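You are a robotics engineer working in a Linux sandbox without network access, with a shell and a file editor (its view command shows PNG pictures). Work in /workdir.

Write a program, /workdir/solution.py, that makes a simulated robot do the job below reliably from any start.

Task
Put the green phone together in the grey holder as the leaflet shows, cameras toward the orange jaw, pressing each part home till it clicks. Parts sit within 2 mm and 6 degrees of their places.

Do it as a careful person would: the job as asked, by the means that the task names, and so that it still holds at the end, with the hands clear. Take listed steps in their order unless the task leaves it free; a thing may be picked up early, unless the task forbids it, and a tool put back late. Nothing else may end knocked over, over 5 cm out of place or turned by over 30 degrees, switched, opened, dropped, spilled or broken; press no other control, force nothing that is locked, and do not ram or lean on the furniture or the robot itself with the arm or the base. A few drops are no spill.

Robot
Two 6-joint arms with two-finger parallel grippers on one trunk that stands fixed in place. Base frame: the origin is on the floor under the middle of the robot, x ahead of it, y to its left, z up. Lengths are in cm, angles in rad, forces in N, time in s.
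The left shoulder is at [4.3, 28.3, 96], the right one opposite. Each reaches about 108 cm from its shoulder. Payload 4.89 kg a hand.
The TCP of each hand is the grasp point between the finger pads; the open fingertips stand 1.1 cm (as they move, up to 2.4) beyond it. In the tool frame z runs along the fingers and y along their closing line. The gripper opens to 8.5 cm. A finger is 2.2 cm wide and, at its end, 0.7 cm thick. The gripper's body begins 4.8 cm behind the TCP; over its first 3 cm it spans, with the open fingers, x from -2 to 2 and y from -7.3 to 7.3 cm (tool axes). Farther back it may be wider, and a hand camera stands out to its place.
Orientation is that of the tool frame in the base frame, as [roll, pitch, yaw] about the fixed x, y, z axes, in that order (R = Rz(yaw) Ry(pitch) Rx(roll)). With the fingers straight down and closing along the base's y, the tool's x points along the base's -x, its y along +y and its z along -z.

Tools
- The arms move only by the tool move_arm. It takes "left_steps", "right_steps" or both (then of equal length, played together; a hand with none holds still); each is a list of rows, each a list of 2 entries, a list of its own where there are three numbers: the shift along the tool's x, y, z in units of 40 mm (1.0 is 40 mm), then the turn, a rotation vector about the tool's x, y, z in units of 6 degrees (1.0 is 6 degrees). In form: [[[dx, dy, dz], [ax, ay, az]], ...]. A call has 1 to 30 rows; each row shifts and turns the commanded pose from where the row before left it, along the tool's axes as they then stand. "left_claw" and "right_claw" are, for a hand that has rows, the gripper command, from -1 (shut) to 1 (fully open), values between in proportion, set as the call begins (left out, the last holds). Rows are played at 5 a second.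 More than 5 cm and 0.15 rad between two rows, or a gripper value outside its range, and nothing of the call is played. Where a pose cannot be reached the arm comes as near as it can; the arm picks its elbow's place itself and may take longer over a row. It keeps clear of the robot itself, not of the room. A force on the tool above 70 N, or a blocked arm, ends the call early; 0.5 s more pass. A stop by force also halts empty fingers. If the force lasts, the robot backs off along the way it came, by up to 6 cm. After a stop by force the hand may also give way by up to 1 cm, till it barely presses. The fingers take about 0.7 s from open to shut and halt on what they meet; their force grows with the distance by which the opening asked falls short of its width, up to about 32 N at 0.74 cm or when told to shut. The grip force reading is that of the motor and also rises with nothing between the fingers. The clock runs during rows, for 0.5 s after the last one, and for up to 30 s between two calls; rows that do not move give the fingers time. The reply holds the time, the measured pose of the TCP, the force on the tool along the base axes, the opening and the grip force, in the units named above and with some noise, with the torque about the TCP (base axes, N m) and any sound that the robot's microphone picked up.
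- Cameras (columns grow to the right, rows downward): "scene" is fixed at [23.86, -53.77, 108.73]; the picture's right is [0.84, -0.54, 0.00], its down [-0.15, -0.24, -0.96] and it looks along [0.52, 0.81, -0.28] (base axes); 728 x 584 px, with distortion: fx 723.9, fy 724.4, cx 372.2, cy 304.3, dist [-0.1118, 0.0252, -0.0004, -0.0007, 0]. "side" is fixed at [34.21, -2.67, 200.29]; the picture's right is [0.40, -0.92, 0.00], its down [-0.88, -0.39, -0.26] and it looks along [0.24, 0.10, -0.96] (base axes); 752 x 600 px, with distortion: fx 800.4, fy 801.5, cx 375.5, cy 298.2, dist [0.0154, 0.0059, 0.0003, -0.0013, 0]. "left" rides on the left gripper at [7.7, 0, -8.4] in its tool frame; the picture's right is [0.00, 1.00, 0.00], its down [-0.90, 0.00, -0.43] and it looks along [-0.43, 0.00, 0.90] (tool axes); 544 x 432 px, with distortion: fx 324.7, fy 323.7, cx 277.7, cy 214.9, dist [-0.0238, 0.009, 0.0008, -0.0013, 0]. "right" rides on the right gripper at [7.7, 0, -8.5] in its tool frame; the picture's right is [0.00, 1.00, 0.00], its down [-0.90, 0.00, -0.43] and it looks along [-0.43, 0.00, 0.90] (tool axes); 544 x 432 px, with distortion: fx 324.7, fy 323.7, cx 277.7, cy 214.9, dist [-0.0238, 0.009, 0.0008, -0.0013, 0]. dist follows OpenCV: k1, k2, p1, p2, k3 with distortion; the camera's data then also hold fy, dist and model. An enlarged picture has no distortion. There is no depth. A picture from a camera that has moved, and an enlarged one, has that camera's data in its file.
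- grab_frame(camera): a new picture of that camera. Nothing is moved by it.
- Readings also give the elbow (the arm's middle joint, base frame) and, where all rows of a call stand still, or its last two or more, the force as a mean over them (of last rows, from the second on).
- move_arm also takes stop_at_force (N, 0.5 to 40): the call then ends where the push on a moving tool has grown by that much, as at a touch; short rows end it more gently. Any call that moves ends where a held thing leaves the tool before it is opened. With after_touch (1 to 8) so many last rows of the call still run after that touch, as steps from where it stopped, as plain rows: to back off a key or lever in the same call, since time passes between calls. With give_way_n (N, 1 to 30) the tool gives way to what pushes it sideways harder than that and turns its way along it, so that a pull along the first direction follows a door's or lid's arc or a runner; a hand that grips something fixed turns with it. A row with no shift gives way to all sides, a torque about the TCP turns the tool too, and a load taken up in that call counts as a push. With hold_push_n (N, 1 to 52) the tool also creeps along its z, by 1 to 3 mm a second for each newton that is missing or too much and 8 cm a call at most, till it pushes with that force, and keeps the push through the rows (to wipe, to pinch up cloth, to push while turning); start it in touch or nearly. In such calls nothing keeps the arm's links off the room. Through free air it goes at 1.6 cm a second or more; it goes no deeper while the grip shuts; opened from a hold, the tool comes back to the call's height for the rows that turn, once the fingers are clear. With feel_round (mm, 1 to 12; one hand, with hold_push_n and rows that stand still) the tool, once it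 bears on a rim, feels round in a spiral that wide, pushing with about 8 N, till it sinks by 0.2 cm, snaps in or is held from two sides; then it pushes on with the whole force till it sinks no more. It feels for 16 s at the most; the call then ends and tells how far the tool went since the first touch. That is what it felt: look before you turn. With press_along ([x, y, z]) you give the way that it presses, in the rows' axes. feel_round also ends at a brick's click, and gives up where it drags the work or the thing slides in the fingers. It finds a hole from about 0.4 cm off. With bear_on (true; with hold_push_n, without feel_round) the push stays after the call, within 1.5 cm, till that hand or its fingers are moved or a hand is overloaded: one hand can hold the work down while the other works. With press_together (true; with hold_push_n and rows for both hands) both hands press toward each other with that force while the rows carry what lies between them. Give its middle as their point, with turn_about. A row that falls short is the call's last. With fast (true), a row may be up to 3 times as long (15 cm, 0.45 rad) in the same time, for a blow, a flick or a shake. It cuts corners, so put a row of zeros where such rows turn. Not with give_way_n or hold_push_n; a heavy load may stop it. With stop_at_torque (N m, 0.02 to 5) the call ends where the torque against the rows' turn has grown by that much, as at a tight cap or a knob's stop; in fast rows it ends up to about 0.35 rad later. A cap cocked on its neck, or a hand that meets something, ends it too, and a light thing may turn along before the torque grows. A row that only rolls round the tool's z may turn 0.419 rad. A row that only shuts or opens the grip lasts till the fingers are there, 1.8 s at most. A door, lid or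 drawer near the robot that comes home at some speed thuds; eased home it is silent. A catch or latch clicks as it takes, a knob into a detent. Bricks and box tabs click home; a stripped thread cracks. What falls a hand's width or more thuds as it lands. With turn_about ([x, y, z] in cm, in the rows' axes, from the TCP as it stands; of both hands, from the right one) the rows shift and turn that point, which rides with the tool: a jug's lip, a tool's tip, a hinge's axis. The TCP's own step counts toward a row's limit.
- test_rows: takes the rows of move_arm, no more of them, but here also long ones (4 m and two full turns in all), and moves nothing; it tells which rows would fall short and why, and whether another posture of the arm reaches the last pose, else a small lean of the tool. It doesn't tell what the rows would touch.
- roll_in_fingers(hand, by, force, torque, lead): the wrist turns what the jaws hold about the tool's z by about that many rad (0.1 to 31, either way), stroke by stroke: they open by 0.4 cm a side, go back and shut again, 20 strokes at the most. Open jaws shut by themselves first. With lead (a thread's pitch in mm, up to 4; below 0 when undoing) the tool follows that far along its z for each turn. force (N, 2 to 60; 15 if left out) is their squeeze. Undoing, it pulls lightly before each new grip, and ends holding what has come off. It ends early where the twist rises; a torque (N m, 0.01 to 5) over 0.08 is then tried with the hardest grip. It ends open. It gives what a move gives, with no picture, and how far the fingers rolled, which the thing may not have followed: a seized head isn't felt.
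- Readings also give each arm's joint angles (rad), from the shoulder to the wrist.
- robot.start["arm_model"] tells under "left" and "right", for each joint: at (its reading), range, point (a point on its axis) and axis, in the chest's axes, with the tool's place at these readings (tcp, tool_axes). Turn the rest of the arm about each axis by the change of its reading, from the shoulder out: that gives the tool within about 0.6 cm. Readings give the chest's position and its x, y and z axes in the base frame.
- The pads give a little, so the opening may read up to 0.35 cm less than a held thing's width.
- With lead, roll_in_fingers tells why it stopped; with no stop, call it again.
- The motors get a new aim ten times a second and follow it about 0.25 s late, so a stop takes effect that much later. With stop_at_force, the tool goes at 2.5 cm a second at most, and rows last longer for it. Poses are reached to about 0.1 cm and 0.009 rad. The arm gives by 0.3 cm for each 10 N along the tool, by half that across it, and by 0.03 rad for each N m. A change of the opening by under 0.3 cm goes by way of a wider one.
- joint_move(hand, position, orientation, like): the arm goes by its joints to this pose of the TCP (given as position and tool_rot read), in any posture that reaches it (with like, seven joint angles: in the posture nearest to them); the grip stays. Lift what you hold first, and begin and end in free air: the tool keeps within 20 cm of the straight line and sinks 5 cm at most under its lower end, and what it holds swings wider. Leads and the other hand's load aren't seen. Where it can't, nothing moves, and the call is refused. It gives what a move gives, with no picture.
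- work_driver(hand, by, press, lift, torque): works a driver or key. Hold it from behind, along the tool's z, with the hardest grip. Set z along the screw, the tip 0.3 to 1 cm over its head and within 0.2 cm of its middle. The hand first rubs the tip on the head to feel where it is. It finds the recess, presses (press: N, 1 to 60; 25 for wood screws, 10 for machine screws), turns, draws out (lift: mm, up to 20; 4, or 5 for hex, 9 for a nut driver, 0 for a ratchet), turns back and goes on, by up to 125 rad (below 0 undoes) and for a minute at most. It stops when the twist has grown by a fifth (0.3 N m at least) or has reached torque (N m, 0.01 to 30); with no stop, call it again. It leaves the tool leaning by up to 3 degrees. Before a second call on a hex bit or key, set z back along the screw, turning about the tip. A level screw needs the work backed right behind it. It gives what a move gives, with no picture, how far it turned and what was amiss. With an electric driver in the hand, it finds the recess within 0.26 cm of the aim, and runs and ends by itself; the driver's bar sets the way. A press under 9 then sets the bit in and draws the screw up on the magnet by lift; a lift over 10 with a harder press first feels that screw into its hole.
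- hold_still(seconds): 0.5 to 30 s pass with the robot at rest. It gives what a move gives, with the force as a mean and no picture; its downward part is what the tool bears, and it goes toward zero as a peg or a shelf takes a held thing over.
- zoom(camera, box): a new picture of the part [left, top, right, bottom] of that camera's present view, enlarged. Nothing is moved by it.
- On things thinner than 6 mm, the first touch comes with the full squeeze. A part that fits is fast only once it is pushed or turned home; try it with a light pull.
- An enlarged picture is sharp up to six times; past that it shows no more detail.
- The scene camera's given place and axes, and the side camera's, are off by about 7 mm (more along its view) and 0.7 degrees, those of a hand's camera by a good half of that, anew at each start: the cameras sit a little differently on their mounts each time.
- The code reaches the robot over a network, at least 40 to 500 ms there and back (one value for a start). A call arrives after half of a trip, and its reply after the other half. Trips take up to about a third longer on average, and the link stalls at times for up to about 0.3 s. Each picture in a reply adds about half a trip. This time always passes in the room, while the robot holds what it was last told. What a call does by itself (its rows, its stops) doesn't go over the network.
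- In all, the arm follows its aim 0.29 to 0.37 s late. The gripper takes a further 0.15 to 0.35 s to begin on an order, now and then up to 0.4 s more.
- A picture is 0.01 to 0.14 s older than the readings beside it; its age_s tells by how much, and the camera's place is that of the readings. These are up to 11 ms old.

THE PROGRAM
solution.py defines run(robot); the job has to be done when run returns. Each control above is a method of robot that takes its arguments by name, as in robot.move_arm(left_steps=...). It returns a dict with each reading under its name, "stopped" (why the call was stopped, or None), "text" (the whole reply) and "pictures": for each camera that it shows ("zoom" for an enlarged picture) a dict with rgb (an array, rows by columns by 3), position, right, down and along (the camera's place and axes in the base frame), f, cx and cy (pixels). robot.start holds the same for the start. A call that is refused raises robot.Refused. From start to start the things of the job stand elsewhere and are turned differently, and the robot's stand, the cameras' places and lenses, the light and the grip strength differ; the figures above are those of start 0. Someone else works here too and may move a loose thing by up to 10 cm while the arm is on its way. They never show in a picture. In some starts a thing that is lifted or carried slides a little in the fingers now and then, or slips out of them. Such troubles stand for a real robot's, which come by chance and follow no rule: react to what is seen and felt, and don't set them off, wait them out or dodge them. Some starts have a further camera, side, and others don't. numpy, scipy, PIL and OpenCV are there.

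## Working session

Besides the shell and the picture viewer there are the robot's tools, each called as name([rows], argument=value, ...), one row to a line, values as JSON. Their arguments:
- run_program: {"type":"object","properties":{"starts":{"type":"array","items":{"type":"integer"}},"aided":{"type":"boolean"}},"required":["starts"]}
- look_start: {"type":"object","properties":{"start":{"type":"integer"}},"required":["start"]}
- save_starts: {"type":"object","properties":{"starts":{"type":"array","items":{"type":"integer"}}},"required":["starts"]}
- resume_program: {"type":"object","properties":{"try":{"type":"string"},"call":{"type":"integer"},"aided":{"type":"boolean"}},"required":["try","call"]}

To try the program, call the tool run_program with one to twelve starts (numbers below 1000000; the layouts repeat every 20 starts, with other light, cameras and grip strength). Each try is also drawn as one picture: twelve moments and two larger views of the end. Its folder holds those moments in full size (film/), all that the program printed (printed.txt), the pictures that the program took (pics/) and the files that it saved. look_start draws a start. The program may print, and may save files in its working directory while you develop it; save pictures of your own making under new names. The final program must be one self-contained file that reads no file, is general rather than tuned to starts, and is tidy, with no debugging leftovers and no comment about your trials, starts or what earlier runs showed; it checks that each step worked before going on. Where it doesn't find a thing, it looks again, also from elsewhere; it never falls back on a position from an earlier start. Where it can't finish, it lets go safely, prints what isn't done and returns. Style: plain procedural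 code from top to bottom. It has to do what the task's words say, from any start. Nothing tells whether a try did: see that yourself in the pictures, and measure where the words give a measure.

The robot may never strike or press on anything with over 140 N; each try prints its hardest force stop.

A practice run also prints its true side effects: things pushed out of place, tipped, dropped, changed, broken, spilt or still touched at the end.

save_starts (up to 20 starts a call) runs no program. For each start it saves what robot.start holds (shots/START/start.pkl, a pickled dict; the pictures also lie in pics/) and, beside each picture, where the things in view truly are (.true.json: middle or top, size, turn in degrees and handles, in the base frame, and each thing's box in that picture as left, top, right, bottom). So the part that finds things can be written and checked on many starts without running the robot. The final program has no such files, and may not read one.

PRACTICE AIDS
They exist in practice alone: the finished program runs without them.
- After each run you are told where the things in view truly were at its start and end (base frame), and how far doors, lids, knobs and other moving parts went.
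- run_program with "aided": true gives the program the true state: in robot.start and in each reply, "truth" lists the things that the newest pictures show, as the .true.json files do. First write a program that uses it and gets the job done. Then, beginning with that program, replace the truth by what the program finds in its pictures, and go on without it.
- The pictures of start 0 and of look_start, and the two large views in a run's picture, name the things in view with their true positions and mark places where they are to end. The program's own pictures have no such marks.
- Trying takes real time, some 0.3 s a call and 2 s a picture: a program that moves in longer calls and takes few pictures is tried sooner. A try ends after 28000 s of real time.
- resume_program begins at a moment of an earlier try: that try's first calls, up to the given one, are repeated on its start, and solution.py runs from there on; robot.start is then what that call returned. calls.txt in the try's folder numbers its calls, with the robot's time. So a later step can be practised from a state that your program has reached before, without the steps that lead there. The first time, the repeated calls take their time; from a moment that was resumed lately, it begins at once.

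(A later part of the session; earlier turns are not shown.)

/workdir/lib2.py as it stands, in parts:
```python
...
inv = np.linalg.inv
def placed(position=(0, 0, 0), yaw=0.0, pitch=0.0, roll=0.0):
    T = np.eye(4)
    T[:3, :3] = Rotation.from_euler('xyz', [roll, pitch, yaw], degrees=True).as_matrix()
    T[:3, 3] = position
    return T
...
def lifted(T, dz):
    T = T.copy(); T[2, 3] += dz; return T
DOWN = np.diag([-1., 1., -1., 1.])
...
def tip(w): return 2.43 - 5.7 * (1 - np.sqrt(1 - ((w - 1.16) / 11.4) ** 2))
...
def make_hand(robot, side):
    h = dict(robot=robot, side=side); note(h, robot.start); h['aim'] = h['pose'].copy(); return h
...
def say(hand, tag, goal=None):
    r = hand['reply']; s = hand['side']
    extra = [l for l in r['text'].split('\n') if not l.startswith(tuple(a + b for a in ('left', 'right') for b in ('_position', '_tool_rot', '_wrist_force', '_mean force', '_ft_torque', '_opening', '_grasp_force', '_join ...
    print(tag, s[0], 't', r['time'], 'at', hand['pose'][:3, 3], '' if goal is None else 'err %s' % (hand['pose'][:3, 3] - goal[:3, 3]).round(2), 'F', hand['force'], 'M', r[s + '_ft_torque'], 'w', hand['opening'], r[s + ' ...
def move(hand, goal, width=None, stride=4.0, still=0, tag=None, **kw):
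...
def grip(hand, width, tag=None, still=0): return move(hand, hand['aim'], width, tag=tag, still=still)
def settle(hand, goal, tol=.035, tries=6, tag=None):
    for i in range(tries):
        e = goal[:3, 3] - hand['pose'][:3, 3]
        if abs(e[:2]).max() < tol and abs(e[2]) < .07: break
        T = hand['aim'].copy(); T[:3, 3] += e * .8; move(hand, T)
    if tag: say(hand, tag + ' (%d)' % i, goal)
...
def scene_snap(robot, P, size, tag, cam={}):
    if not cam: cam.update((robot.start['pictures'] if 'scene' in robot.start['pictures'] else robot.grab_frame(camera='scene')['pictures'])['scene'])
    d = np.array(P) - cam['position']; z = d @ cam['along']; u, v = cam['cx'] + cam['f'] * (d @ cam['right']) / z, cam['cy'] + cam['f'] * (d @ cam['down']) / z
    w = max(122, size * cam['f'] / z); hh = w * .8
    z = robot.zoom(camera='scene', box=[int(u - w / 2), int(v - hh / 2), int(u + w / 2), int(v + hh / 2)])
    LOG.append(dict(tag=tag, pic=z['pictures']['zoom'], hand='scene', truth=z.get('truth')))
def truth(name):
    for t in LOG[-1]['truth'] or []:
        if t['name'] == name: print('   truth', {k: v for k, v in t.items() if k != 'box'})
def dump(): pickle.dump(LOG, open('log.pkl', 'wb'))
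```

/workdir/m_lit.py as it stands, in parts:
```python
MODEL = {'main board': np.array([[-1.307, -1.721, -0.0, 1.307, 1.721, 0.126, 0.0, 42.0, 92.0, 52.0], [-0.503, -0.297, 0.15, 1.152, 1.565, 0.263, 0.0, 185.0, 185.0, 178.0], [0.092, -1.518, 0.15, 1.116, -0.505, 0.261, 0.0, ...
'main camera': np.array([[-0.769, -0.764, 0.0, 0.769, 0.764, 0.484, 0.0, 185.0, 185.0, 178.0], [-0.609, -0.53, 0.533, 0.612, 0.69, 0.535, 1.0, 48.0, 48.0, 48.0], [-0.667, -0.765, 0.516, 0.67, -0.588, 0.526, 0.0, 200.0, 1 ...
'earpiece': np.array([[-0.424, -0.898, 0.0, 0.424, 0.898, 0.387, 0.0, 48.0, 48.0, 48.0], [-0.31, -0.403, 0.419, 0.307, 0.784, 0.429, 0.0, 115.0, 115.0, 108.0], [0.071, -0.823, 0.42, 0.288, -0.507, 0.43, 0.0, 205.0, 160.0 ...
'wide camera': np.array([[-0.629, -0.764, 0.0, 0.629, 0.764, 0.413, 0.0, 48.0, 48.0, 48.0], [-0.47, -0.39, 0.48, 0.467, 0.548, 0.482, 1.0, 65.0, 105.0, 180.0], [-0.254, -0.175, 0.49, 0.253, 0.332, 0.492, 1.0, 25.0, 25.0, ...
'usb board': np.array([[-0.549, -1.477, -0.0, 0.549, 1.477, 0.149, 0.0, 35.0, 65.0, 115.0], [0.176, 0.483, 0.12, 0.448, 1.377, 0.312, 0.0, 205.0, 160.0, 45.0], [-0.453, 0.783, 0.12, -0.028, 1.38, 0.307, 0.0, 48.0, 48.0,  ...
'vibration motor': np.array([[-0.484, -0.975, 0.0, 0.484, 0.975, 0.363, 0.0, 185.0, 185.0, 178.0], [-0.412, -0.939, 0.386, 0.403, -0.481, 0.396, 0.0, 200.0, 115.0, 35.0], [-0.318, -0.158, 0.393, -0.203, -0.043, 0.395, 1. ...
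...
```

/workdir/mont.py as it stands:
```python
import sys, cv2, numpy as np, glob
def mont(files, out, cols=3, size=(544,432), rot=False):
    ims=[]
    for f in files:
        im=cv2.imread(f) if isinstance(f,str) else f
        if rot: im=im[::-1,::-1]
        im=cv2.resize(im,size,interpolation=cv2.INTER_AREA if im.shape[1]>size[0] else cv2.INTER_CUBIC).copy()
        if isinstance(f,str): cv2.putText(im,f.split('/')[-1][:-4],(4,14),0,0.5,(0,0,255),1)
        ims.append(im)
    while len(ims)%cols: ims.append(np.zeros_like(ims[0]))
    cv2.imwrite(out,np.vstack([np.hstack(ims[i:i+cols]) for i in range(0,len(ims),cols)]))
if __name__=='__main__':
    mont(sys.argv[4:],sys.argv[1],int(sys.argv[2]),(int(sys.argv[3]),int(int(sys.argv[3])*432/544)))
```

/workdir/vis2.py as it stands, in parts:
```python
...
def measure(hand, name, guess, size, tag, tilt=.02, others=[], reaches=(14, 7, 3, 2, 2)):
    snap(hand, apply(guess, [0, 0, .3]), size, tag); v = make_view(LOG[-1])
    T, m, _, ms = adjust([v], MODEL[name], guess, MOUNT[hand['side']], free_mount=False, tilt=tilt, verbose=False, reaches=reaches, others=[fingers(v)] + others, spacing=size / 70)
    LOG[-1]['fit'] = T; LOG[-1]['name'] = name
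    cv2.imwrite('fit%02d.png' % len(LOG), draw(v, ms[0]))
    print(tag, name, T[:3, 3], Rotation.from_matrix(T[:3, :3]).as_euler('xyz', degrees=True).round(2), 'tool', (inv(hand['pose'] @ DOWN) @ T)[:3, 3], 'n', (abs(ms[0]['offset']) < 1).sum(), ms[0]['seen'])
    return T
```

View /workdir/my/m1.png

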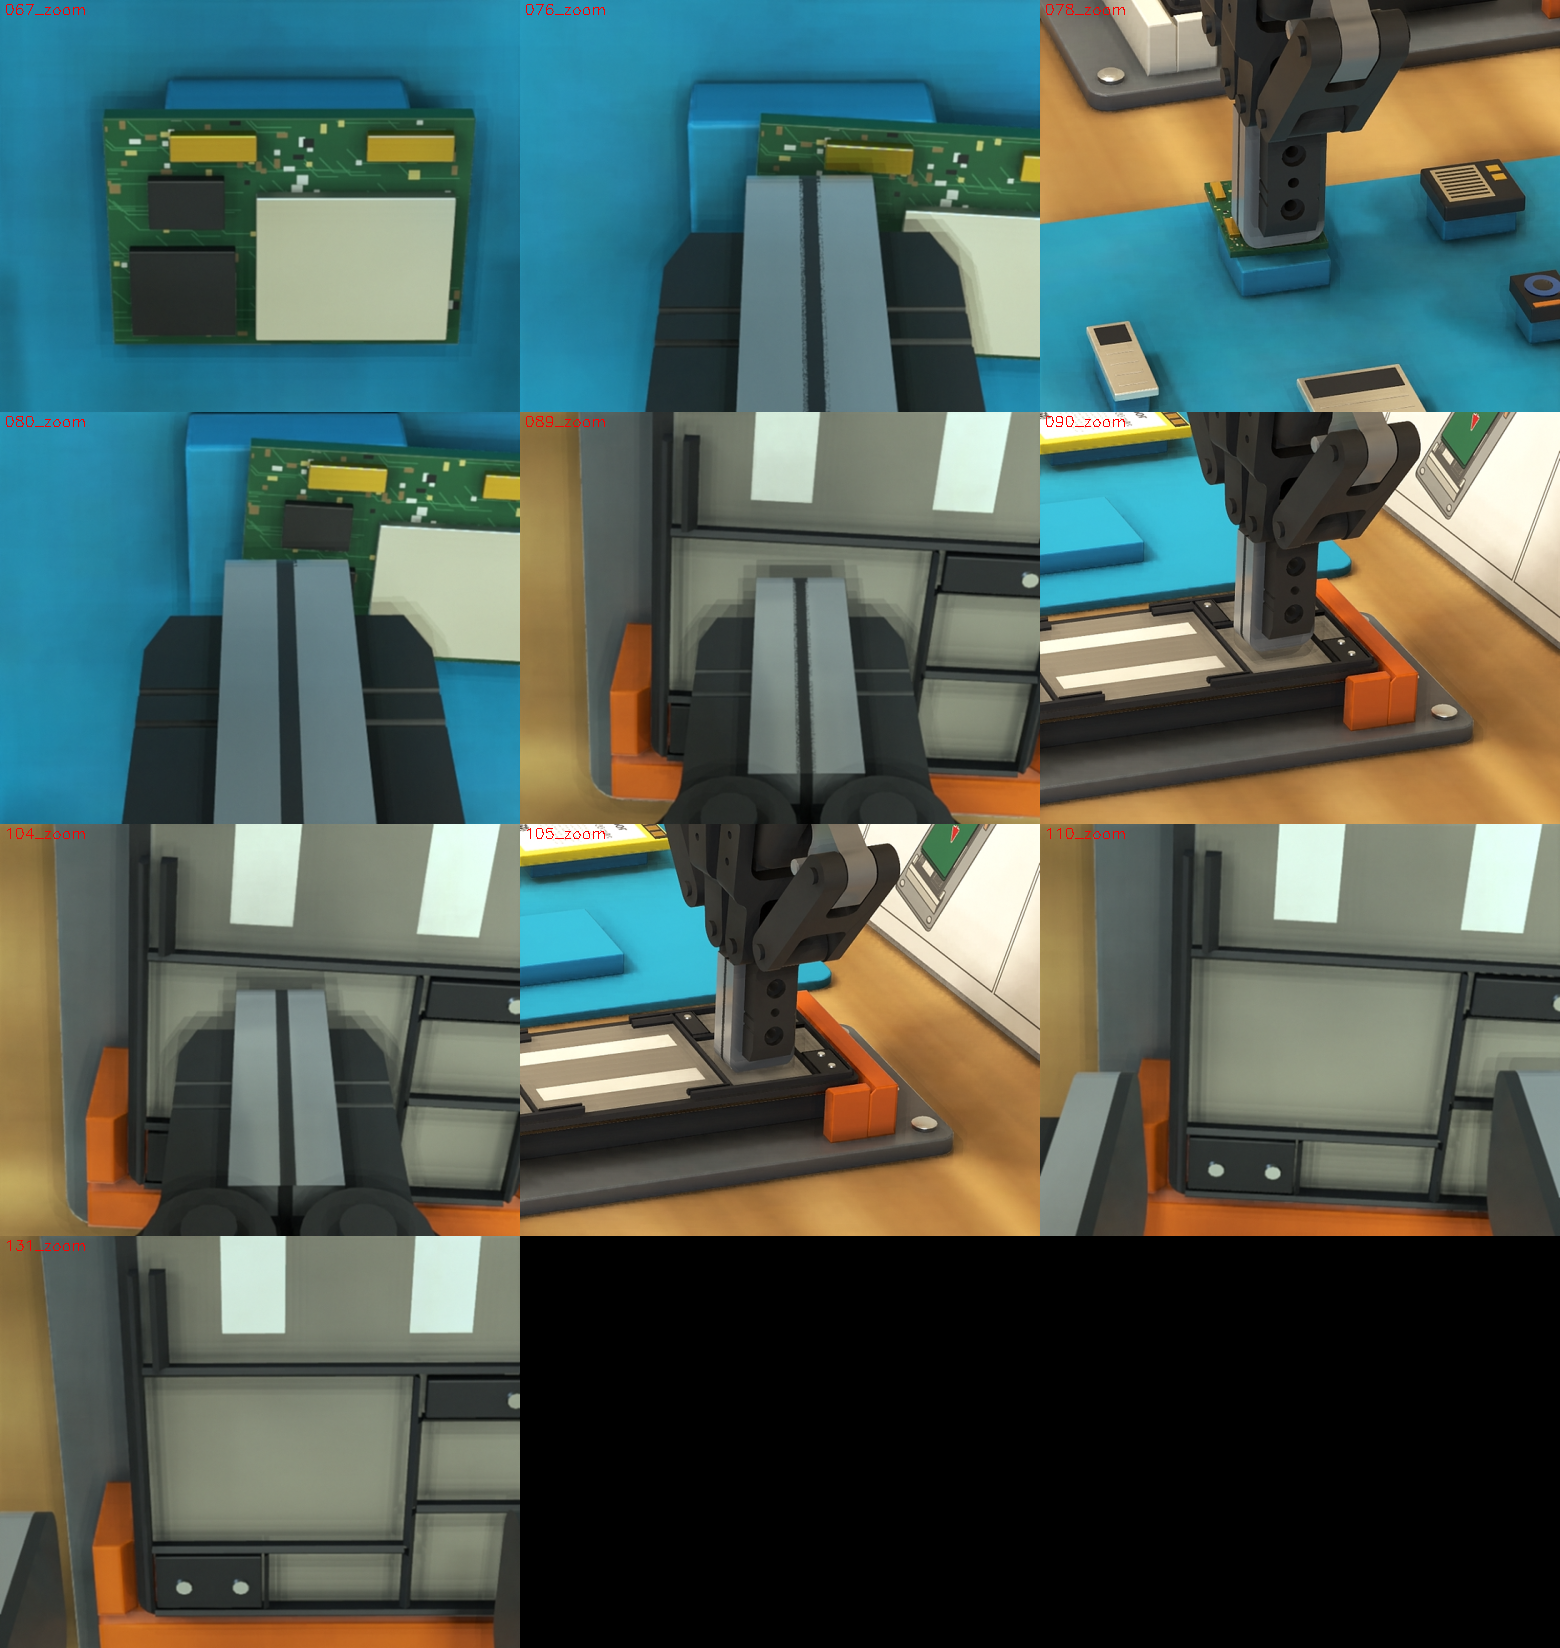

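```bash
cd /workdir && cat > exp7.py <<'EOF'
def touch(hand, depth, force=3, tag='touch'):
    move(hand, lifted(hand['aim'], -depth), stride=.15, stop_at_force=force, tag=tag)
def run(robot):
    L, R = make_hand(robot, 'left'), make_hand(robot, 'right')
    F = placed([69.988, -.013, 76.03], .04)
    name = 'main board'; B = placed([62.93, -13.82, 75.2], -2.2)
    for h in (-.15, -.05, .05):
        move(R, lifted(B, 4) @ DOWN, 4.4, still=2)
        B = measure(R, name, lifted(B, .08), 5, 'before', tilt=0); B[2, 3] = 75.2
        G = placed([0, 0, tip(3.44) + h]) @ DOWN
        move(R, B @ G, still=1); settle(R, B @ G, tag='settled')
        for w in (3.7, 3.35, 3.0, 2.6, 0):
            grip(R, w, 'ask %.2f' % w, still=1)
            if w in (3.35, 0): scene_snap(robot, B[:3, 3], 5, 'grip')
            if R['opening'] < 3.1: break
        grip(R, 4.4)
    move(R, lifted(R['aim'], 3), 0, still=3)
    for n, u, v in (('floor', 3.8, -.9), ('wall v.94', 4.2, .5), ('cross wall', 1.8, -.9), ('outer wall', 3.8, -3.2), ('block', 5.7, -1.7), ('block2', -4.4, 0), ('bottom walls', -5, 1.6)):
        P = F @ placed([u, v, .3 + 2.4 + .5]) @ DOWN
        move(R, lifted(P, .5)); move(R, P); touch(R, .8, tag=n); print('   height over floor', round(R['pose'][2, 3] - 78.74, 2))
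        move(R, lifted(P, .5))
    dump()
EOF
cat vis2.py lib2.py m_lit.py exp7.py > solution.py; python -c "import solution"
```

```text
(no output)
```

resume_program(try="008_start1", call=52)

```text
start 1: the program ran to its end; ended at 142 s after 78 calls; force stops 0; side effects: none; picture: runs/011_start1/film.png
truly, at the start (base frame, cm): bare phone frame middle [68.1, 12.0, 75.5], turned -90.0 degrees; main board middle [62.9, -13.8, 75.4], turned -92.0 degrees; main camera middle [73.9, -13.4, 75.5], turned -92.0 degrees; earpiece middle [68.3, -23.8, 75.4], turned -92.0 degrees; wide camera middle [68.5, -18.4, 75.5], turned -92.0 degrees; usb board middle [73.5, -24.0, 75.4], turned -92.0 degrees; vibration motor middle [73.7, -18.6, 75.4], turned -92.0 degrees; loudspeaker middle [68.7, -13.2, 75.5], turned -92.0 degrees; slim battery middle [75.4, 20.5, 75.4], turned -90.0 degrees; board cover middle [62.6, -21.8, 75.3], turned -92.0 degrees; port cover middle [57.6, -18.0, 75.3], turned -92.0 degrees; green back shell middle [62.4, 20.4, 75.0], turned -90.0 degrees; small parts mat middle [65.9, -18.3, 74.6], turned -92.0 degrees; large parts mat middle [68.1, 16.2, 74.6], turned -90.0 degrees; red tape gun middle [72.4, 40.4, 76.9], turned 10.0 degrees; green phone leaflet middle [90.8, 4.2, 88.5], turned -86.0 degrees
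truly, at the end (base frame, cm): bare phone frame middle [70.0, 0.0, 76.3], turned -90.0 degrees; main board middle [62.9, -13.9, 75.4], turned -92.0 degrees; main camera middle [73.9, -13.4, 75.5], turned -92.0 degrees; earpiece middle [68.3, -23.8, 75.4], turned -92.0 degrees; wide camera middle [68.5, -18.4, 75.5], turned -92.0 degrees; usb board middle [73.5, -24.0, 75.4], turned -92.0 degrees; vibration motor middle [73.7, -18.6, 75.4], turned -92.0 degrees; loudspeaker middle [68.7, -13.2, 75.5], turned -92.0 degrees; slim battery middle [75.4, 20.5, 75.4], turned -90.0 degrees; board cover middle [62.6, -21.8, 75.3], turned -92.0 degrees; port cover middle [57.6, -18.0, 75.3], turned -92.0 degrees; green back shell middle [62.4, 20.4, 75.0], turned -90.0 degrees; large parts mat middle [68.1, 16.2, 74.6], turned -90.0 degrees; small parts mat middle [65.9, -18.3, 74.6], turned -92.0 degrees; green phone leaflet middle [90.8, 4.2, 88.5], turned -86.0 degrees; brown return carton right bottom flap middle [61.3, 60.0, 74.4], turned to -0.0 degrees (shut 90.0, open 0.0)
truly, parts that move: brown return carton right bottom flap turns from 90 (shut) to 0 (open) degrees: -0 at the start, -0 to -0 on the way, -0 at the end
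: the force on the tool changed by as much as was asked; the commanded pose now lies on the row's line, as far along as the tool got
   height over floor 0.21
cross wall r t 123.6 at [71.79 -0.89 78.93] err [0.   0.02 0.5 ] F [-0.6  0.  -0.3] M [0.0, -0.04, -0.02] w 0.01 34.2 stopped in row 5 (right hand): the force on the tool changed by as much as was asked; the commanded pose now lies on the row's line, as far along as the tool got stopped in row 5 (right hand): the force on the tool changed by as much as was asked; the commanded pose now lies on the row's line, as far along as the tool got
   height over floor 0.19
outer wall r t 127.7 at [73.77 -3.17 78.96] err [-0.02  0.04  0.53] F [-0.2  0.1  0.1] M [-0.01, 0.03, -0.04] w 0.01 31.3 stopped in row 4 (right hand): the force on the tool changed by as much as was asked; the commanded pose now lies on the row's line, as far along as the tool got stopped in row 4 (right hand): the force on the tool changed by as much as was asked; the commanded pose now lies on the row's line, as far along as the tool got
   height over floor 0.22
block r t 132.1 at [75.69 -1.75 79.  ] err [ 0.   -0.04  0.57] F [0.2 0.4 0.8] M [-0.06, 0.03, 0.02] w 0.01 34.0 stopped in row 6 (right hand): the force on the tool changed by as much as was asked; the commanded pose now lies on the row's line, as far along as the tool got stopped in row 6 (right hand): the force on the tool changed by as much as was asked; the commanded pose now lies on the row's line, as far along as the tool got
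   height over floor 0.26
block2 r t 136.6 at [65.74  0.01 78.93] err [0.15 0.03 0.5 ] F [ 0.1 -0.8  0.2] M [0.02, 0.01, -0.02] w 0.01 33.9 stopped in row 4 (right hand): the force on the tool changed by as much as was asked; the commanded pose now lies on the row's line, as far along as the tool got stopped in row 4 (right hand): the force on the tool changed by as much as was asked; the commanded pose now lies on the row's line, as far along as the tool got
   height over floor 0.19
bottom walls r t 140.9 at [64.87  1.56 78.94] err [-0.12 -0.02  0.51] F [ 1.4  0.  -0.5] M [-0.04, -0.09, -0.01] w 0.01 33.4 stopped in row 6 (right hand): the force on the tool changed by as much as was asked; the commanded pose now lies on the row's line, as far along as the tool got stopped in row 6 (right hand): the force on the tool changed by as much as was asked; the commanded pose now lies on the row's line, as far along as the tool got
   height over floor 0.2
```

```bash
cd /workdir && cut -c1-190 runs/011_start1/printed.txt | head -60; python mont.py my/m1.png 3 520 $(ls runs/011_start1/pics/*_zoom.png | head -9)
```

```text
before main board [ 62.933 -13.826  75.285] [ 0.    0.   -2.22] tool [ 0.117  0.174 -3.695] n 318 420
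settled (5) r t 70.8 at [ 62.95 -13.91  77.38] err [ 0.02 -0.08  0.02] F [ 0.3 -0.3 -0.5] M [-0.01, 0.02, 0.02] w 4.46 0.1  
ask 3.70 r t 72.1 at [ 62.94 -13.92  77.38] err [-0.09 -0.25 -0.18] F [ 0.15  0.13 -0.13] M [0.03, 0.01, 0.01] w 3.71 0.1  
ask 3.35 r t 73.8 at [ 62.94 -13.91  77.38] err [-0.09 -0.24 -0.18] F [ 0.06  0.26 -0.08] M [-0.01, 0.03, 0.0] w 3.47 3.8  
ask 3.00 r t 75.5 at [ 62.95 -13.92  77.38] err [-0.08 -0.25 -0.18] F [0.19 0.04 0.01] M [0.02, -0.01, 0.02] w 3.43 19.2  
ask 2.60 r t 76.8 at [ 62.94 -13.91  77.39] err [-0.09 -0.24 -0.17] F [-0.1  -0.23  0.35] M [-0.02, 0.0, -0.04] w 3.43 42.0  
ask 0.00 r t 77.9 at [ 62.94 -13.91  77.39] err [-0.09 -0.24 -0.17] F [0.37 0.16 0.35] M [0.04, 0.02, 0.05] w 3.43 42.2  
before main board [ 62.892 -13.921  75.294] [ 0.    0.   -1.57] tool [ 0.066  0.177 -3.676] n 305 420
settled (5) r t 87.3 at [ 62.97 -13.86  77.47] err [0.08 0.06 0.01] F [ 0.   0.  -0.3] M [-0.01, 0.03, -0.01] w 4.43 0.0  
ask 3.70 r t 88.6 at [ 62.97 -13.86  77.47] err [-0.07 -0.17 -0.2 ] F [0.13 0.12 0.06] M [-0.02, 0.01, -0.03] w 3.72 0.0  
ask 3.35 r t 90.3 at [ 62.97 -13.86  77.47] err [-0.07 -0.17 -0.2 ] F [0.   0.01 0.01] M [-0.02, -0.04, 0.01] w 3.45 4.0  
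ask 3.00 r t 91.9 at [ 62.97 -13.86  77.47] err [-0.07 -0.17 -0.2 ] F [-0.06  0.14  0.25] M [-0.01, -0.02, 0.02] w 3.45 18.8  
ask 2.60 r t 93.4 at [ 62.97 -13.86  77.47] err [-0.07 -0.17 -0.2 ] F [0.11 0.16 0.07] M [0.02, -0.04, -0.01] w 3.45 42.7  
ask 0.00 r t 94.5 at [ 62.97 -13.86  77.47] err [-0.07 -0.17 -0.2 ] F [-0.17 -0.17  0.1 ] M [-0.03, -0.03, -0.04] w 3.45 42.0  
before main board [ 62.904 -13.911  75.295] [-0.    0.   -1.56] tool [ 0.127  0.248 -3.735] n 306 420
settled (3) r t 101.2 at [ 62.89 -13.88  77.53] err [-0.01  0.03 -0.03] F [0.  0.2 0.4] M [-0.03, 0.02, 0.0] w 4.39 0.1  
ask 3.70 r t 102.7 at [ 62.88 -13.89  77.53] err [-0.13 -0.26 -0.24] F [ 0.18 -0.14  0.  ] M [-0.01, -0.01, 0.02] w 3.74 0.1  
ask 3.35 r t 103.7 at [ 62.88 -13.89  77.53] err [-0.13 -0.26 -0.24] F [ 0.2   0.02 -0.14] M [0.04, 0.03, -0.01] w 3.48 3.7  
ask 3.00 r t 105.1 at [ 62.88 -13.89  77.53] err [-0.13 -0.26 -0.24] F [-0.01 -0.01  0.07] M [0.01, 0.01, 0.0] w 3.48 19.5  
ask 2.60 r t 106.6 at [ 62.88 -13.89  77.53] err [-0.13 -0.26 -0.24] F [ 0.04 -0.05  0.07] M [0.01, 0.03, 0.01] w 3.48 42.6  
ask 0.00 r t 107.7 at [ 62.88 -13.89  77.53] err [-0.13 -0.26 -0.24] F [0.17 0.25 0.23] M [0.02, -0.03, -0.03] w 3.48 42.1  
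floor r t 115.3 at [73.64 -1.13 78.73] err [-0.15 -0.22  0.3 ] F [-0.2 -0.2  0.4] M [0.01, 0.01, -0.04] w 0.01 33.6 stopped in row 5 (right hand): the force on the tool changed by as much as
   height over floor -0.01
wall v.94 r t 119.4 at [74.13  0.47 78.95] err [-0.06 -0.02  0.52] F [-0.1  0.1  0.6] M [0.01, -0.01, 0.0] w 0.01 33.9 stopped in row 4 (right hand): the force on the tool changed by as much
   height over floor 0.21
cross wall r t 123.6 at [71.79 -0.89 78.93] err [0.   0.02 0.5 ] F [-0.6  0.  -0.3] M [0.0, -0.04, -0.02] w 0.01 34.2 stopped in row 5 (right hand): the force on the tool changed by as much 
   height over floor 0.19
outer wall r t 127.7 at [73.77 -3.17 78.96] err [-0.02  0.04  0.53] F [-0.2  0.1  0.1] M [-0.01, 0.03, -0.04] w 0.01 31.3 stopped in row 4 (right hand): the force on the tool changed by as m
   height over floor 0.22
block r t 132.1 at [75.69 -1.75 79.  ] err [ 0.   -0.04  0.57] F [0.2 0.4 0.8] M [-0.06, 0.03, 0.02] w 0.01 34.0 stopped in row 6 (right hand): the force on the tool changed by as much as wa
   height over floor 0.26
block2 r t 136.6 at [65.74  0.01 78.93] err [0.15 0.03 0.5 ] F [ 0.1 -0.8  0.2] M [0.02, 0.01, -0.02] w 0.01 33.9 stopped in row 4 (right hand): the force on the tool changed by as much as w
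   height over floor 0.19
bottom walls r t 140.9 at [64.87  1.56 78.94] err [-0.12 -0.02  0.51] F [ 1.4  0.  -0.5] M [-0.04, -0.09, -0.01] w 0.01 33.4 stopped in row 6 (right hand): the force on the tool changed by a
   height over floor 0.2
```

View /workdir/my/m1.png

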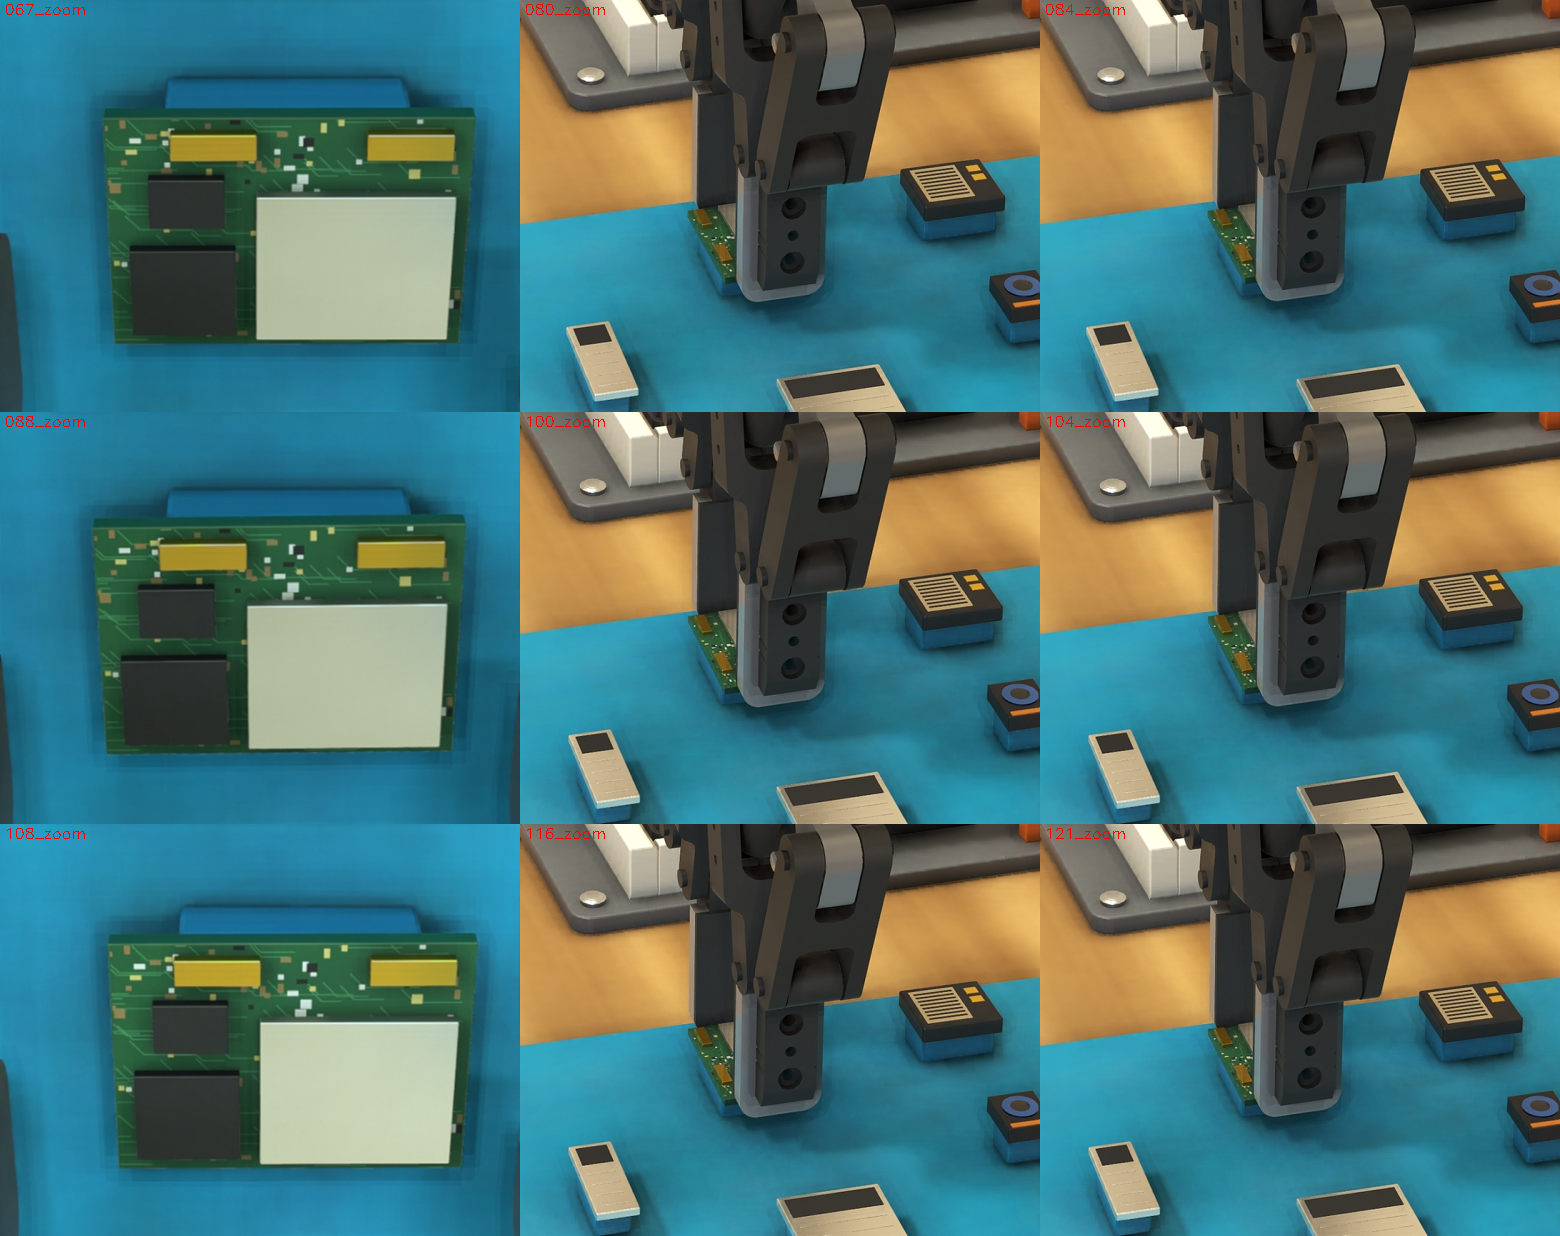

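```bash
cd /workdir && sed -i "s/r\['stopped'\] or '', ' | '.join(extra)\[:400\]/' | '.join(e[:30] if e.startswith('stopped in') and 'as much' in e else e for e in extra)[:300]/" lib2.py && cat > exp8.py <<'EOF'
def touch(hand, depth, force=3, tag='touch'):
    move(hand, lifted(hand['aim'], -depth), stride=.15, stop_at_force=force, tag=tag)
def run(robot):
    L, R = make_hand(robot, 'left'), make_hand(robot, 'right')
    F = placed([69.988, -.013, 76.03], .04)
    name = 'main board'; B = placed([62.93, -13.82, 75.2], -2.2)
    for h in (.1, .17, .23, .05):
        move(R, lifted(B, 4) @ DOWN, 4.2, still=2)
        B = measure(R, name, lifted(B, .08), 5, 'before', tilt=0); B[2, 3] = 75.2
        G = placed([0, 0, tip(3.44) + h]) @ DOWN
        move(R, B @ G, still=1); settle(R, B @ G, tag='settled')
        for w in (3.7, 3.35, 3.0):
            grip(R, w, 'ask %.2f' % w, still=1)
            if R['opening'] < 3.2: break
        if h != .05: grip(R, 4.2)
    move(R, lifted(R['aim'], 2.5), still=2, tag='up')
    T = measure(R, name, R['pose'] @ inv(G), 5, 'held'); G = inv(T) @ R['pose']
    P = F @ placed([3.818, -.878, .38])
    move(R, lifted(P @ G, 1.5), still=1); move(R, lifted(P @ G, .4), still=1); settle(R, lifted(P @ G, .4), tag='above')
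    touch(R, .8)
    T = measure(R, name, R['pose'] @ inv(G), 6, 'in'); print((inv(P) @ T)[:3, 3]); scene_snap(robot, P[:3, 3], 6, 'in')
    grip(R, 3.9, 'open'); move(R, lifted(R['aim'], 2), still=2, tag='up')
    T = measure(R, name, P, 6, 'left'); print((inv(P) @ T)[:3, 3]); truth(name)
    grip(R, 0); G = placed([0, 0, tip(0) + .25]) @ DOWN
    move(R, lifted(P @ G, .3), still=1)
    for i in range(14):
        move(R, lifted(R['aim'], -.15), still=2, tag='press')
        if R['force'][2] > 30: break
    move(R, lifted(P @ G, 2), 5, still=2, tag='up')
    T = measure(R, name, P, 6, 'pressed'); print((inv(P) @ T)[:3, 3]); truth(name)
    dump()
EOF
cat vis2.py lib2.py m_lit.py exp8.py > solution.py; python -c "import solution"
```

```text
(no output)
```

resume_program(try="008_start1", call=52, aided=true)

```text
start 1: the program ran to its end; ended at 149 s after 76 calls; force stops 0; side effects: none; picture: runs/012_start1/film.png
truly, at the start (base frame, cm): bare phone frame middle [68.1, 12.0, 75.5], turned -90.0 degrees; main board middle [62.9, -13.8, 75.4], turned -92.0 degrees; main camera middle [73.9, -13.4, 75.5], turned -92.0 degrees; earpiece middle [68.3, -23.8, 75.4], turned -92.0 degrees; wide camera middle [68.5, -18.4, 75.5], turned -92.0 degrees; usb board middle [73.5, -24.0, 75.4], turned -92.0 degrees; vibration motor middle [73.7, -18.6, 75.4], turned -92.0 degrees; loudspeaker middle [68.7, -13.2, 75.5], turned -92.0 degrees; slim battery middle [75.4, 20.5, 75.4], turned -90.0 degrees; board cover middle [62.6, -21.8, 75.3], turned -92.0 degrees; port cover middle [57.6, -18.0, 75.3], turned -92.0 degrees; green back shell middle [62.4, 20.4, 75.0], turned -90.0 degrees; small parts mat middle [65.9, -18.3, 74.6],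 turned -92.0 degrees; large parts mat middle [68.1, 16.2, 74.6], turned -90.0 degrees; red tape gun middle [72.4, 40.4, 76.9], turned 10.0 degrees; green phone leaflet middle [90.8, 4.2, 88.5], turned -86.0 degrees
truly, at the end (base frame, cm): bare phone frame middle [70.0, 0.0, 76.3], turned -90.0 degrees; main board middle [73.8, -0.9, 76.5], turned -90.0 degrees; main camera middle [74.0, -13.4, 75.5], turned -92.0 degrees; earpiece middle [68.3, -23.8, 75.4], turned -92.0 degrees; wide camera middle [68.6, -18.4, 75.5], turned -92.0 degrees; usb board middle [73.5, -24.0, 75.4], turned -92.0 degrees; vibration motor middle [73.7, -18.6, 75.4], turned -92.0 degrees; loudspeaker middle [68.8, -13.2, 75.5], turned -92.0 degrees; slim battery middle [75.4, 20.5, 75.4], turned -90.0 degrees; board cover middle [62.6, -21.8, 75.3], turned -92.0 degrees; port cover middle [57.6, -18.0, 75.3], turned -92.0 degrees; green back shell middle [62.4, 20.4, 75.0], turned -90.0 degrees; green phone leaflet middle [90.8, 4.2, 88.5], turned -86.0 degrees; large parts mat middle [68.1, 16.2, 74.6], turned -90.0 degrees; small parts mat middle [66.0, -18.3, 74.6], turned -92.0 degrees; brown return carton right bottom flap middle [61.3, 60.0, 74.4], turned to -0.0 degrees (shut 90.0, open 0.0)
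truly, parts that move: brown return carton right bottom flap turns from 90 (shut) to 0 (open) degrees: -0 at the start, -0 to -0 on the way, -0 at the end
ol [-0.003 -0.006 -2.193] n 186 267
[0.082 0.037 0.317]
open r t 126.8 at [73.88 -0.79 78.92] err [0.   0.01 0.  ] F [0.03 0.04 0.17] M [0.01, -0.02, 0.03] w 3.85 0.1 
up r t 128.0 at [73.85 -0.91 80.93] err [-0.03 -0.11  0.01] F [-0.12 -0.21 -0.01] M [-0.02, 0.0, 0.02] w 3.85 0.0 
left main board [73.784 -0.892 76.62 ] [ 0.09 -3.73 -0.03] tool [-0.087  0.107 -4.309] n 243 343
[-0.022 -0.003  0.21 ]
   truth {'name': 'main board', 'centre': [73.8, -0.9, 76.6], 'size': [3.4, 2.6, 0.3], 'yaw': -90.0, 'tilt': 0, 'foot_top_z': [76.5, 76.8]}
press r t 132.1 at [73.72 -0.93 79.17] err [-0.09 -0.04 -0.04] F [-0.08 -0.22  0.63] M [-0.01, 0.0, -0.01] w 0.01 33.8 
press r t 133.4 at [73.71 -0.94 79.06] err [-0.1  -0.05 -0.  ] F [-0.13 -0.01  2.24] M [0.03, 0.02, -0.01] w 0.01 34.3 heard: snap
press r t 134.7 at [73.71 -0.94 79.05] err [-0.1  -0.05  0.14] F [-0.61 -0.32  4.31] M [-0.02, 0.05, 0.03] w 0.01 33.6 
press r t 136.0 at [73.71 -0.94 79.04] err [-0.1  -0.05  0.28] F [-2.1  -0.76  7.76] M [-0.01, 0.06, 0.01] w 0.01 33.8 
press r t 137.3 at [73.72 -0.94 79.04] err [-0.09 -0.05  0.43] F [-2.49 -0.94 10.07] M [-0.01, 0.08, -0.02] w 0.01 34.0 
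press r t 138.6 at [73.73 -0.92 79.03] err [-0.08 -0.03  0.57] F [-4.19 -3.75 12.58] M [-0.08, 0.09, 0.0] w 0.01 33.9 
press r t 139.8 at [73.73 -0.92 79.02] err [-0.08 -0.03  0.71] F [-4.17 -2.06 15.97] M [-0.02, 0.14, -0.02] w 0.01 33.8 
press r t 141.1 at [73.73 -0.92 79.02] err [-0.08 -0.03  0.86] F [-4.43 -2.54 18.25] M [-0.04, 0.14, 0.0] w 0.01 33.4 
press r t 142.4 at [73.74 -0.92 79.01] err [-0.07 -0.03  1.  ] F [-7.49 -2.71 20.18] M [-0.07, 0.17, -0.01] w 0.01 34.2 
press r t 143.7 at [73.74 -0.91 79.01] err [-0.07 -0.02  1.15] F [-8.83 -3.27 24.26] M [-0.05, 0.22, 0.01] w 0.01 33.9 
press r t 145.0 at [73.75 -0.91 79.01] err [-0.06 -0.02  1.3 ] F [-9.53 -3.72 26.11] M [-0.09, 0.24, 0.01] w 0.01 33.5 
press r t 146.2 at [73.75 -0.91 79.01] err [-0.06 -0.02  1.45] F [-7.34 -4.04 28.  ] M [-0.12, 0.23, 0.01] w 0.01 33.9 
press r t 147.5 at [73.78 -0.89 78.96] err [-0.03 -0.    1.55] F [-7.82 -4.33 30.57] M [-0.06, 0.25, 0.01] w 0.01 33.1 heard: pop
up r t 148.8 at [73.72 -1.04 81.07] err [-0.09 -0.15  0.01] F [-0.24 -0.12  0.35] M [0.01, 0.0, -0.01] w 5.05 0.1 
pressed main board [73.825 -0.857 76.47 ] [-0.    0.06  0.07] tool [ 0.105  0.199 -4.6  ] n 264 346
[0.018 0.031 0.06 ]
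   truth {'name': 'main board', 'centre': [73.8, -0.9, 76.5], 'size': [3.4, 2.6, 0.3], 'yaw': -90.0, 'tilt': 0, 'foot_top_z': [76.3, 76.7]}
```

```bash
cd /workdir && cut -c1-220 runs/012_start1/printed.txt | head -40; python mont.py my/m1.png 3 520 $(ls runs/012_start1/pics/*_zoom.png | tail -6)
```

```text
before main board [ 62.931 -13.826  75.289] [ 0.    0.   -2.19] tool [ 0.115  0.174 -3.691] n 315 420
settled (5) r t 70.8 at [ 62.87 -13.8   77.6 ] err [-0.06  0.03 -0.01] F [ 0.3 -0.3 -0.5] M [-0.01, 0.02, 0.02] w 4.26 0.1 
ask 3.70 r t 72.8 at [ 62.87 -13.8   77.6 ] err [-0.11 -0.18 -0.21] F [ 0.12  0.1  -0.11] M [0.03, 0.01, 0.01] w 3.71 0.1 
ask 3.35 r t 74.5 at [ 62.87 -13.82  77.68] err [-0.11 -0.2  -0.13] F [-0.12  0.21  0.37] M [-0.01, 0.0, -0.05] w 3.31 0.1 
ask 3.00 r t 80.4 at [ 62.91 -13.81  77.84] err [-0.07 -0.19  0.03] F [-0.3  -0.18  5.15] M [0.04, 0.02, 0.01] w 3.04 0.5 
before main board [ 62.956 -13.815  75.277] [ 0.   0.  -2.1] tool [ 0.096  0.275 -3.692] n 307 420
settled (5) r t 90.3 at [ 62.92 -13.79  77.7 ] err [-0.04  0.02  0.02] F [-0.2  0.4  0.4] M [-0.04, 0.04, 0.0] w 4.23 0.1 
ask 3.70 r t 91.8 at [ 62.92 -13.8   77.7 ] err [-0.18 -0.19 -0.14] F [-0.13 -0.09 -0.02] M [0.0, 0.01, 0.02] w 3.74 0.1 
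ask 3.35 r t 93.5 at [ 62.92 -13.79  77.75] err [-0.18 -0.18 -0.09] F [-0.08  0.08  0.74] M [-0.02, -0.02, -0.01] w 3.33 0.7 
ask 3.00 r t 95.0 at [ 62.94 -13.79  77.85] err [-0.16 -0.18  0.01] F [-0.67 -0.17  3.98] M [-0.01, 0.02, 0.01] w 2.92 0.0 
before main board [ 62.978 -13.834  75.281] [ 0.    0.   -2.05] tool [ 0.071  0.184 -3.729] n 310 420
settled (5) r t 104.6 at [ 62.95 -13.77  77.74] err [-0.03  0.06 -0.  ] F [0.1 0.1 0.4] M [0.01, -0.01, 0.01] w 4.27 0.0 
ask 3.70 r t 106.2 at [ 63.03 -13.8   77.72] err [-0.1  -0.21 -0.23] F [ 0.04 -0.01 -0.06] M [0.0, 0.03, 0.0] w 3.71 0.2 
ask 3.35 r t 107.3 at [ 63.03 -13.8   77.73] err [-0.1  -0.21 -0.22] F [-0.46 -0.14  0.4 ] M [-0.02, 0.0, 0.0] w 3.33 0.2 
ask 3.00 r t 108.8 at [ 63.04 -13.79  77.83] err [-0.09 -0.2  -0.12] F [-0.38 -0.09  2.2 ] M [0.01, 0.04, 0.01] w 2.98 0.2 
before main board [ 62.984 -13.802  75.312] [ 0.    0.   -2.05] tool [ 0.144  0.276 -3.727] n 286 420
settled (1) r t 113.5 at [ 63.   -13.77  77.53] err [ 0.02  0.03 -0.03] F [ 0.6  0.9 -0.4] M [-0.02, -0.03, -0.01] w 4.24 0.0 
ask 3.70 r t 115.0 at [ 62.99 -13.78  77.53] err [-0.13 -0.18 -0.15] F [ 0.02 -0.03 -0.02] M [0.0, -0.02, 0.01] w 3.73 0.2 
ask 3.35 r t 116.1 at [ 62.98 -13.78  77.52] err [-0.14 -0.18 -0.16] F [-0.12 -0.06 -0.05] M [0.03, 0.01, -0.01] w 3.46 3.5 
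ask 3.00 r t 117.6 at [ 62.98 -13.78  77.52] err [-0.14 -0.18 -0.16] F [-0.15 -0.01 -0.11] M [0.02, -0.03, 0.0] w 3.46 19.6 
up r t 118.9 at [ 62.94 -13.78  80.03] err [-0.18 -0.18 -0.15] F [-0.53 -0.03  0.19] M [-0.01, 0.05, -0.03] w 3.46 19.2 
held main board [ 62.886 -13.799  77.873] [ 1.07  0.24 -2.23] tool [-0.054 -0.02  -2.157] n 190 340
above (2) r t 123.9 at [73.88 -0.8  78.92] err [ 0.03  0.03 -0.05] F [-0.7 -0.6 -0.4] M [-0.01, 0.0, -0.02] w 3.46 19.3 
touch r t 125.0 at [73.88 -0.8  78.92] err [-0.13 -0.16  0.65] F [-0.4 -0.5  0.3] M [0.05, 0.02, -0.02] w 3.46 19.6 stopped in row 3 (right hand):
in main board [73.889 -0.851 76.727] [0.75 2.59 0.18] tool [-0.003 -0.006 -2.193] n 186 267
[0.082 0.037 0.317]
open r t 126.8 at [73.88 -0.79 78.92] err [0.   0.01 0.  ] F [0.03 0.04 0.17] M [0.01, -0.02, 0.03] w 3.85 0.1 
up r t 128.0 at [73.85 -0.91 80.93] err [-0.03 -0.11  0.01] F [-0.12 -0.21 -0.01] M [-0.02, 0.0, 0.02] w 3.85 0.0 
left main board [73.784 -0.892 76.62 ] [ 0.09 -3.73 -0.03] tool [-0.087  0.107 -4.309] n 243 343
[-0.022 -0.003  0.21 ]
   truth {'name': 'main board', 'centre': [73.8, -0.9, 76.6], 'size': [3.4, 2.6, 0.3], 'yaw': -90.0, 'tilt': 0, 'foot_top_z': [76.5, 76.8]}
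press r t 132.1 at [73.72 -0.93 79.17] err [-0.09 -0.04 -0.04] F [-0.08 -0.22  0.63] M [-0.01, 0.0, -0.01] w 0.01 33.8 
press r t 133.4 at [73.71 -0.94 79.06] err [-0.1  -0.05 -0.  ] F [-0.13 -0.01  2.24] M [0.03, 0.02, -0.01] w 0.01 34.3 heard: snap
press r t 134.7 at [73.71 -0.94 79.05] err [-0.1  -0.05  0.14] F [-0.61 -0.32  4.31] M [-0.02, 0.05, 0.03] w 0.01 33.6 
press r t 136.0 at [73.71 -0.94 79.04] err [-0.1  -0.05  0.28] F [-2.1  -0.76  7.76] M [-0.01, 0.06, 0.01] w 0.01 33.8 
press r t 137.3 at [73.72 -0.94 79.04] err [-0.09 -0.05  0.43] F [-2.49 -0.94 10.07] M [-0.01, 0.08, -0.02] w 0.01 34.0 
press r t 138.6 at [73.73 -0.92 79.03] err [-0.08 -0.03  0.57] F [-4.19 -3.75 12.58] M [-0.08, 0.09, 0.0] w 0.01 33.9 
press r t 139.8 at [73.73 -0.92 79.02] err [-0.08 -0.03  0.71] F [-4.17 -2.06 15.97] M [-0.02, 0.14, -0.02] w 0.01 33.8 
press r t 141.1 at [73.73 -0.92 79.02] err [-0.08 -0.03  0.86] F [-4.43 -2.54 18.25] M [-0.04, 0.14, 0.0] w 0.01 33.4 
press r t 142.4 at [73.74 -0.92 79.01] err [-0.07 -0.03  1.  ] F [-7.49 -2.71 20.18] M [-0.07, 0.17, -0.01] w 0.01 34.2 
```

View /workdir/my/m1.png

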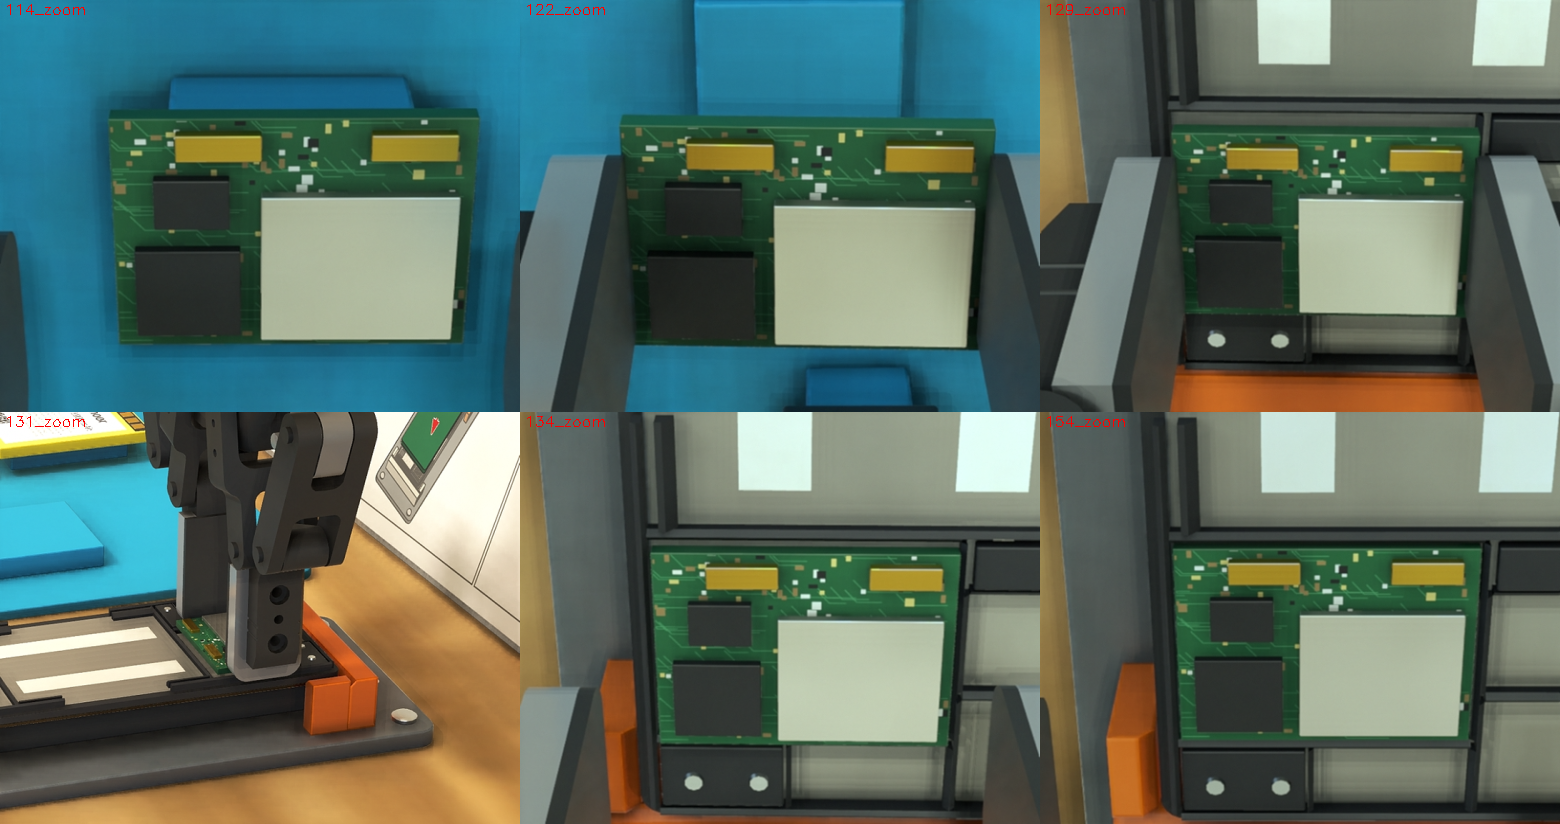

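```bash
cd /workdir && cat > exp9.py <<'EOF'
def touch(hand, depth, force=3, tag='touch'):
    move(hand, lifted(hand['aim'], -depth), stride=.15, stop_at_force=force, tag=tag)
def run(robot):
    L, R = make_hand(robot, 'left'), make_hand(robot, 'right')
    F = placed([69.988, -.013, 76.03], .04)
    F = measure(R, 'frame', F, 14, 'frame')
    P = F @ placed([3.818, -.878, .38])
    grip(R, 0); G = placed([0, 0, tip(0) + .25]) @ DOWN
    move(R, lifted(P @ G, .2), still=1)
    for i in range(6):
        move(R, lifted(R['aim'], -.15), still=2, tag='press')
        if R['force'][2] > 10: break
    move(R, lifted(P @ G, 2), 5, still=2, tag='up')
    for name, at, hs in (('loudspeaker', (68.772, -13.256), (.4, .33, .26, .19, .12)), ('board cover', (62.622, -21.832), (.14, .07, 0, -.07)), ('usb board', (73.538, -24.046), (.2, .13, .06, 0, -.07)), ('main camera', (73.946, -13.468), (.4, .33, .26, .19, .12))):
        B = placed([*at, 75.2], -2.2); w = 2 * MODEL[name][0, 4]
        move(R, lifted(B, 4.5) @ DOWN, w + .7, still=1)
        for h in hs:
            G = placed([0, 0, tip(w) + h]) @ DOWN
            move(R, B @ G, still=1); settle(R, B @ G, tol=.08, tries=2); z = R['pose'][2, 3] - tip(w) - 75.2
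            grip(R, w - .45, '%s h %.2f w %.2f' % (name, z, w), still=1)
            ok = R['reply']['right_grasp_force'] > 10
            grip(R, w + .7)
            if ok: break
        move(R, lifted(R['aim'], 2.5))
    dump()
EOF
cat vis2.py lib2.py m_lit.py exp9.py > solution.py; python -c "import solution"
```

```text
(no output)
```

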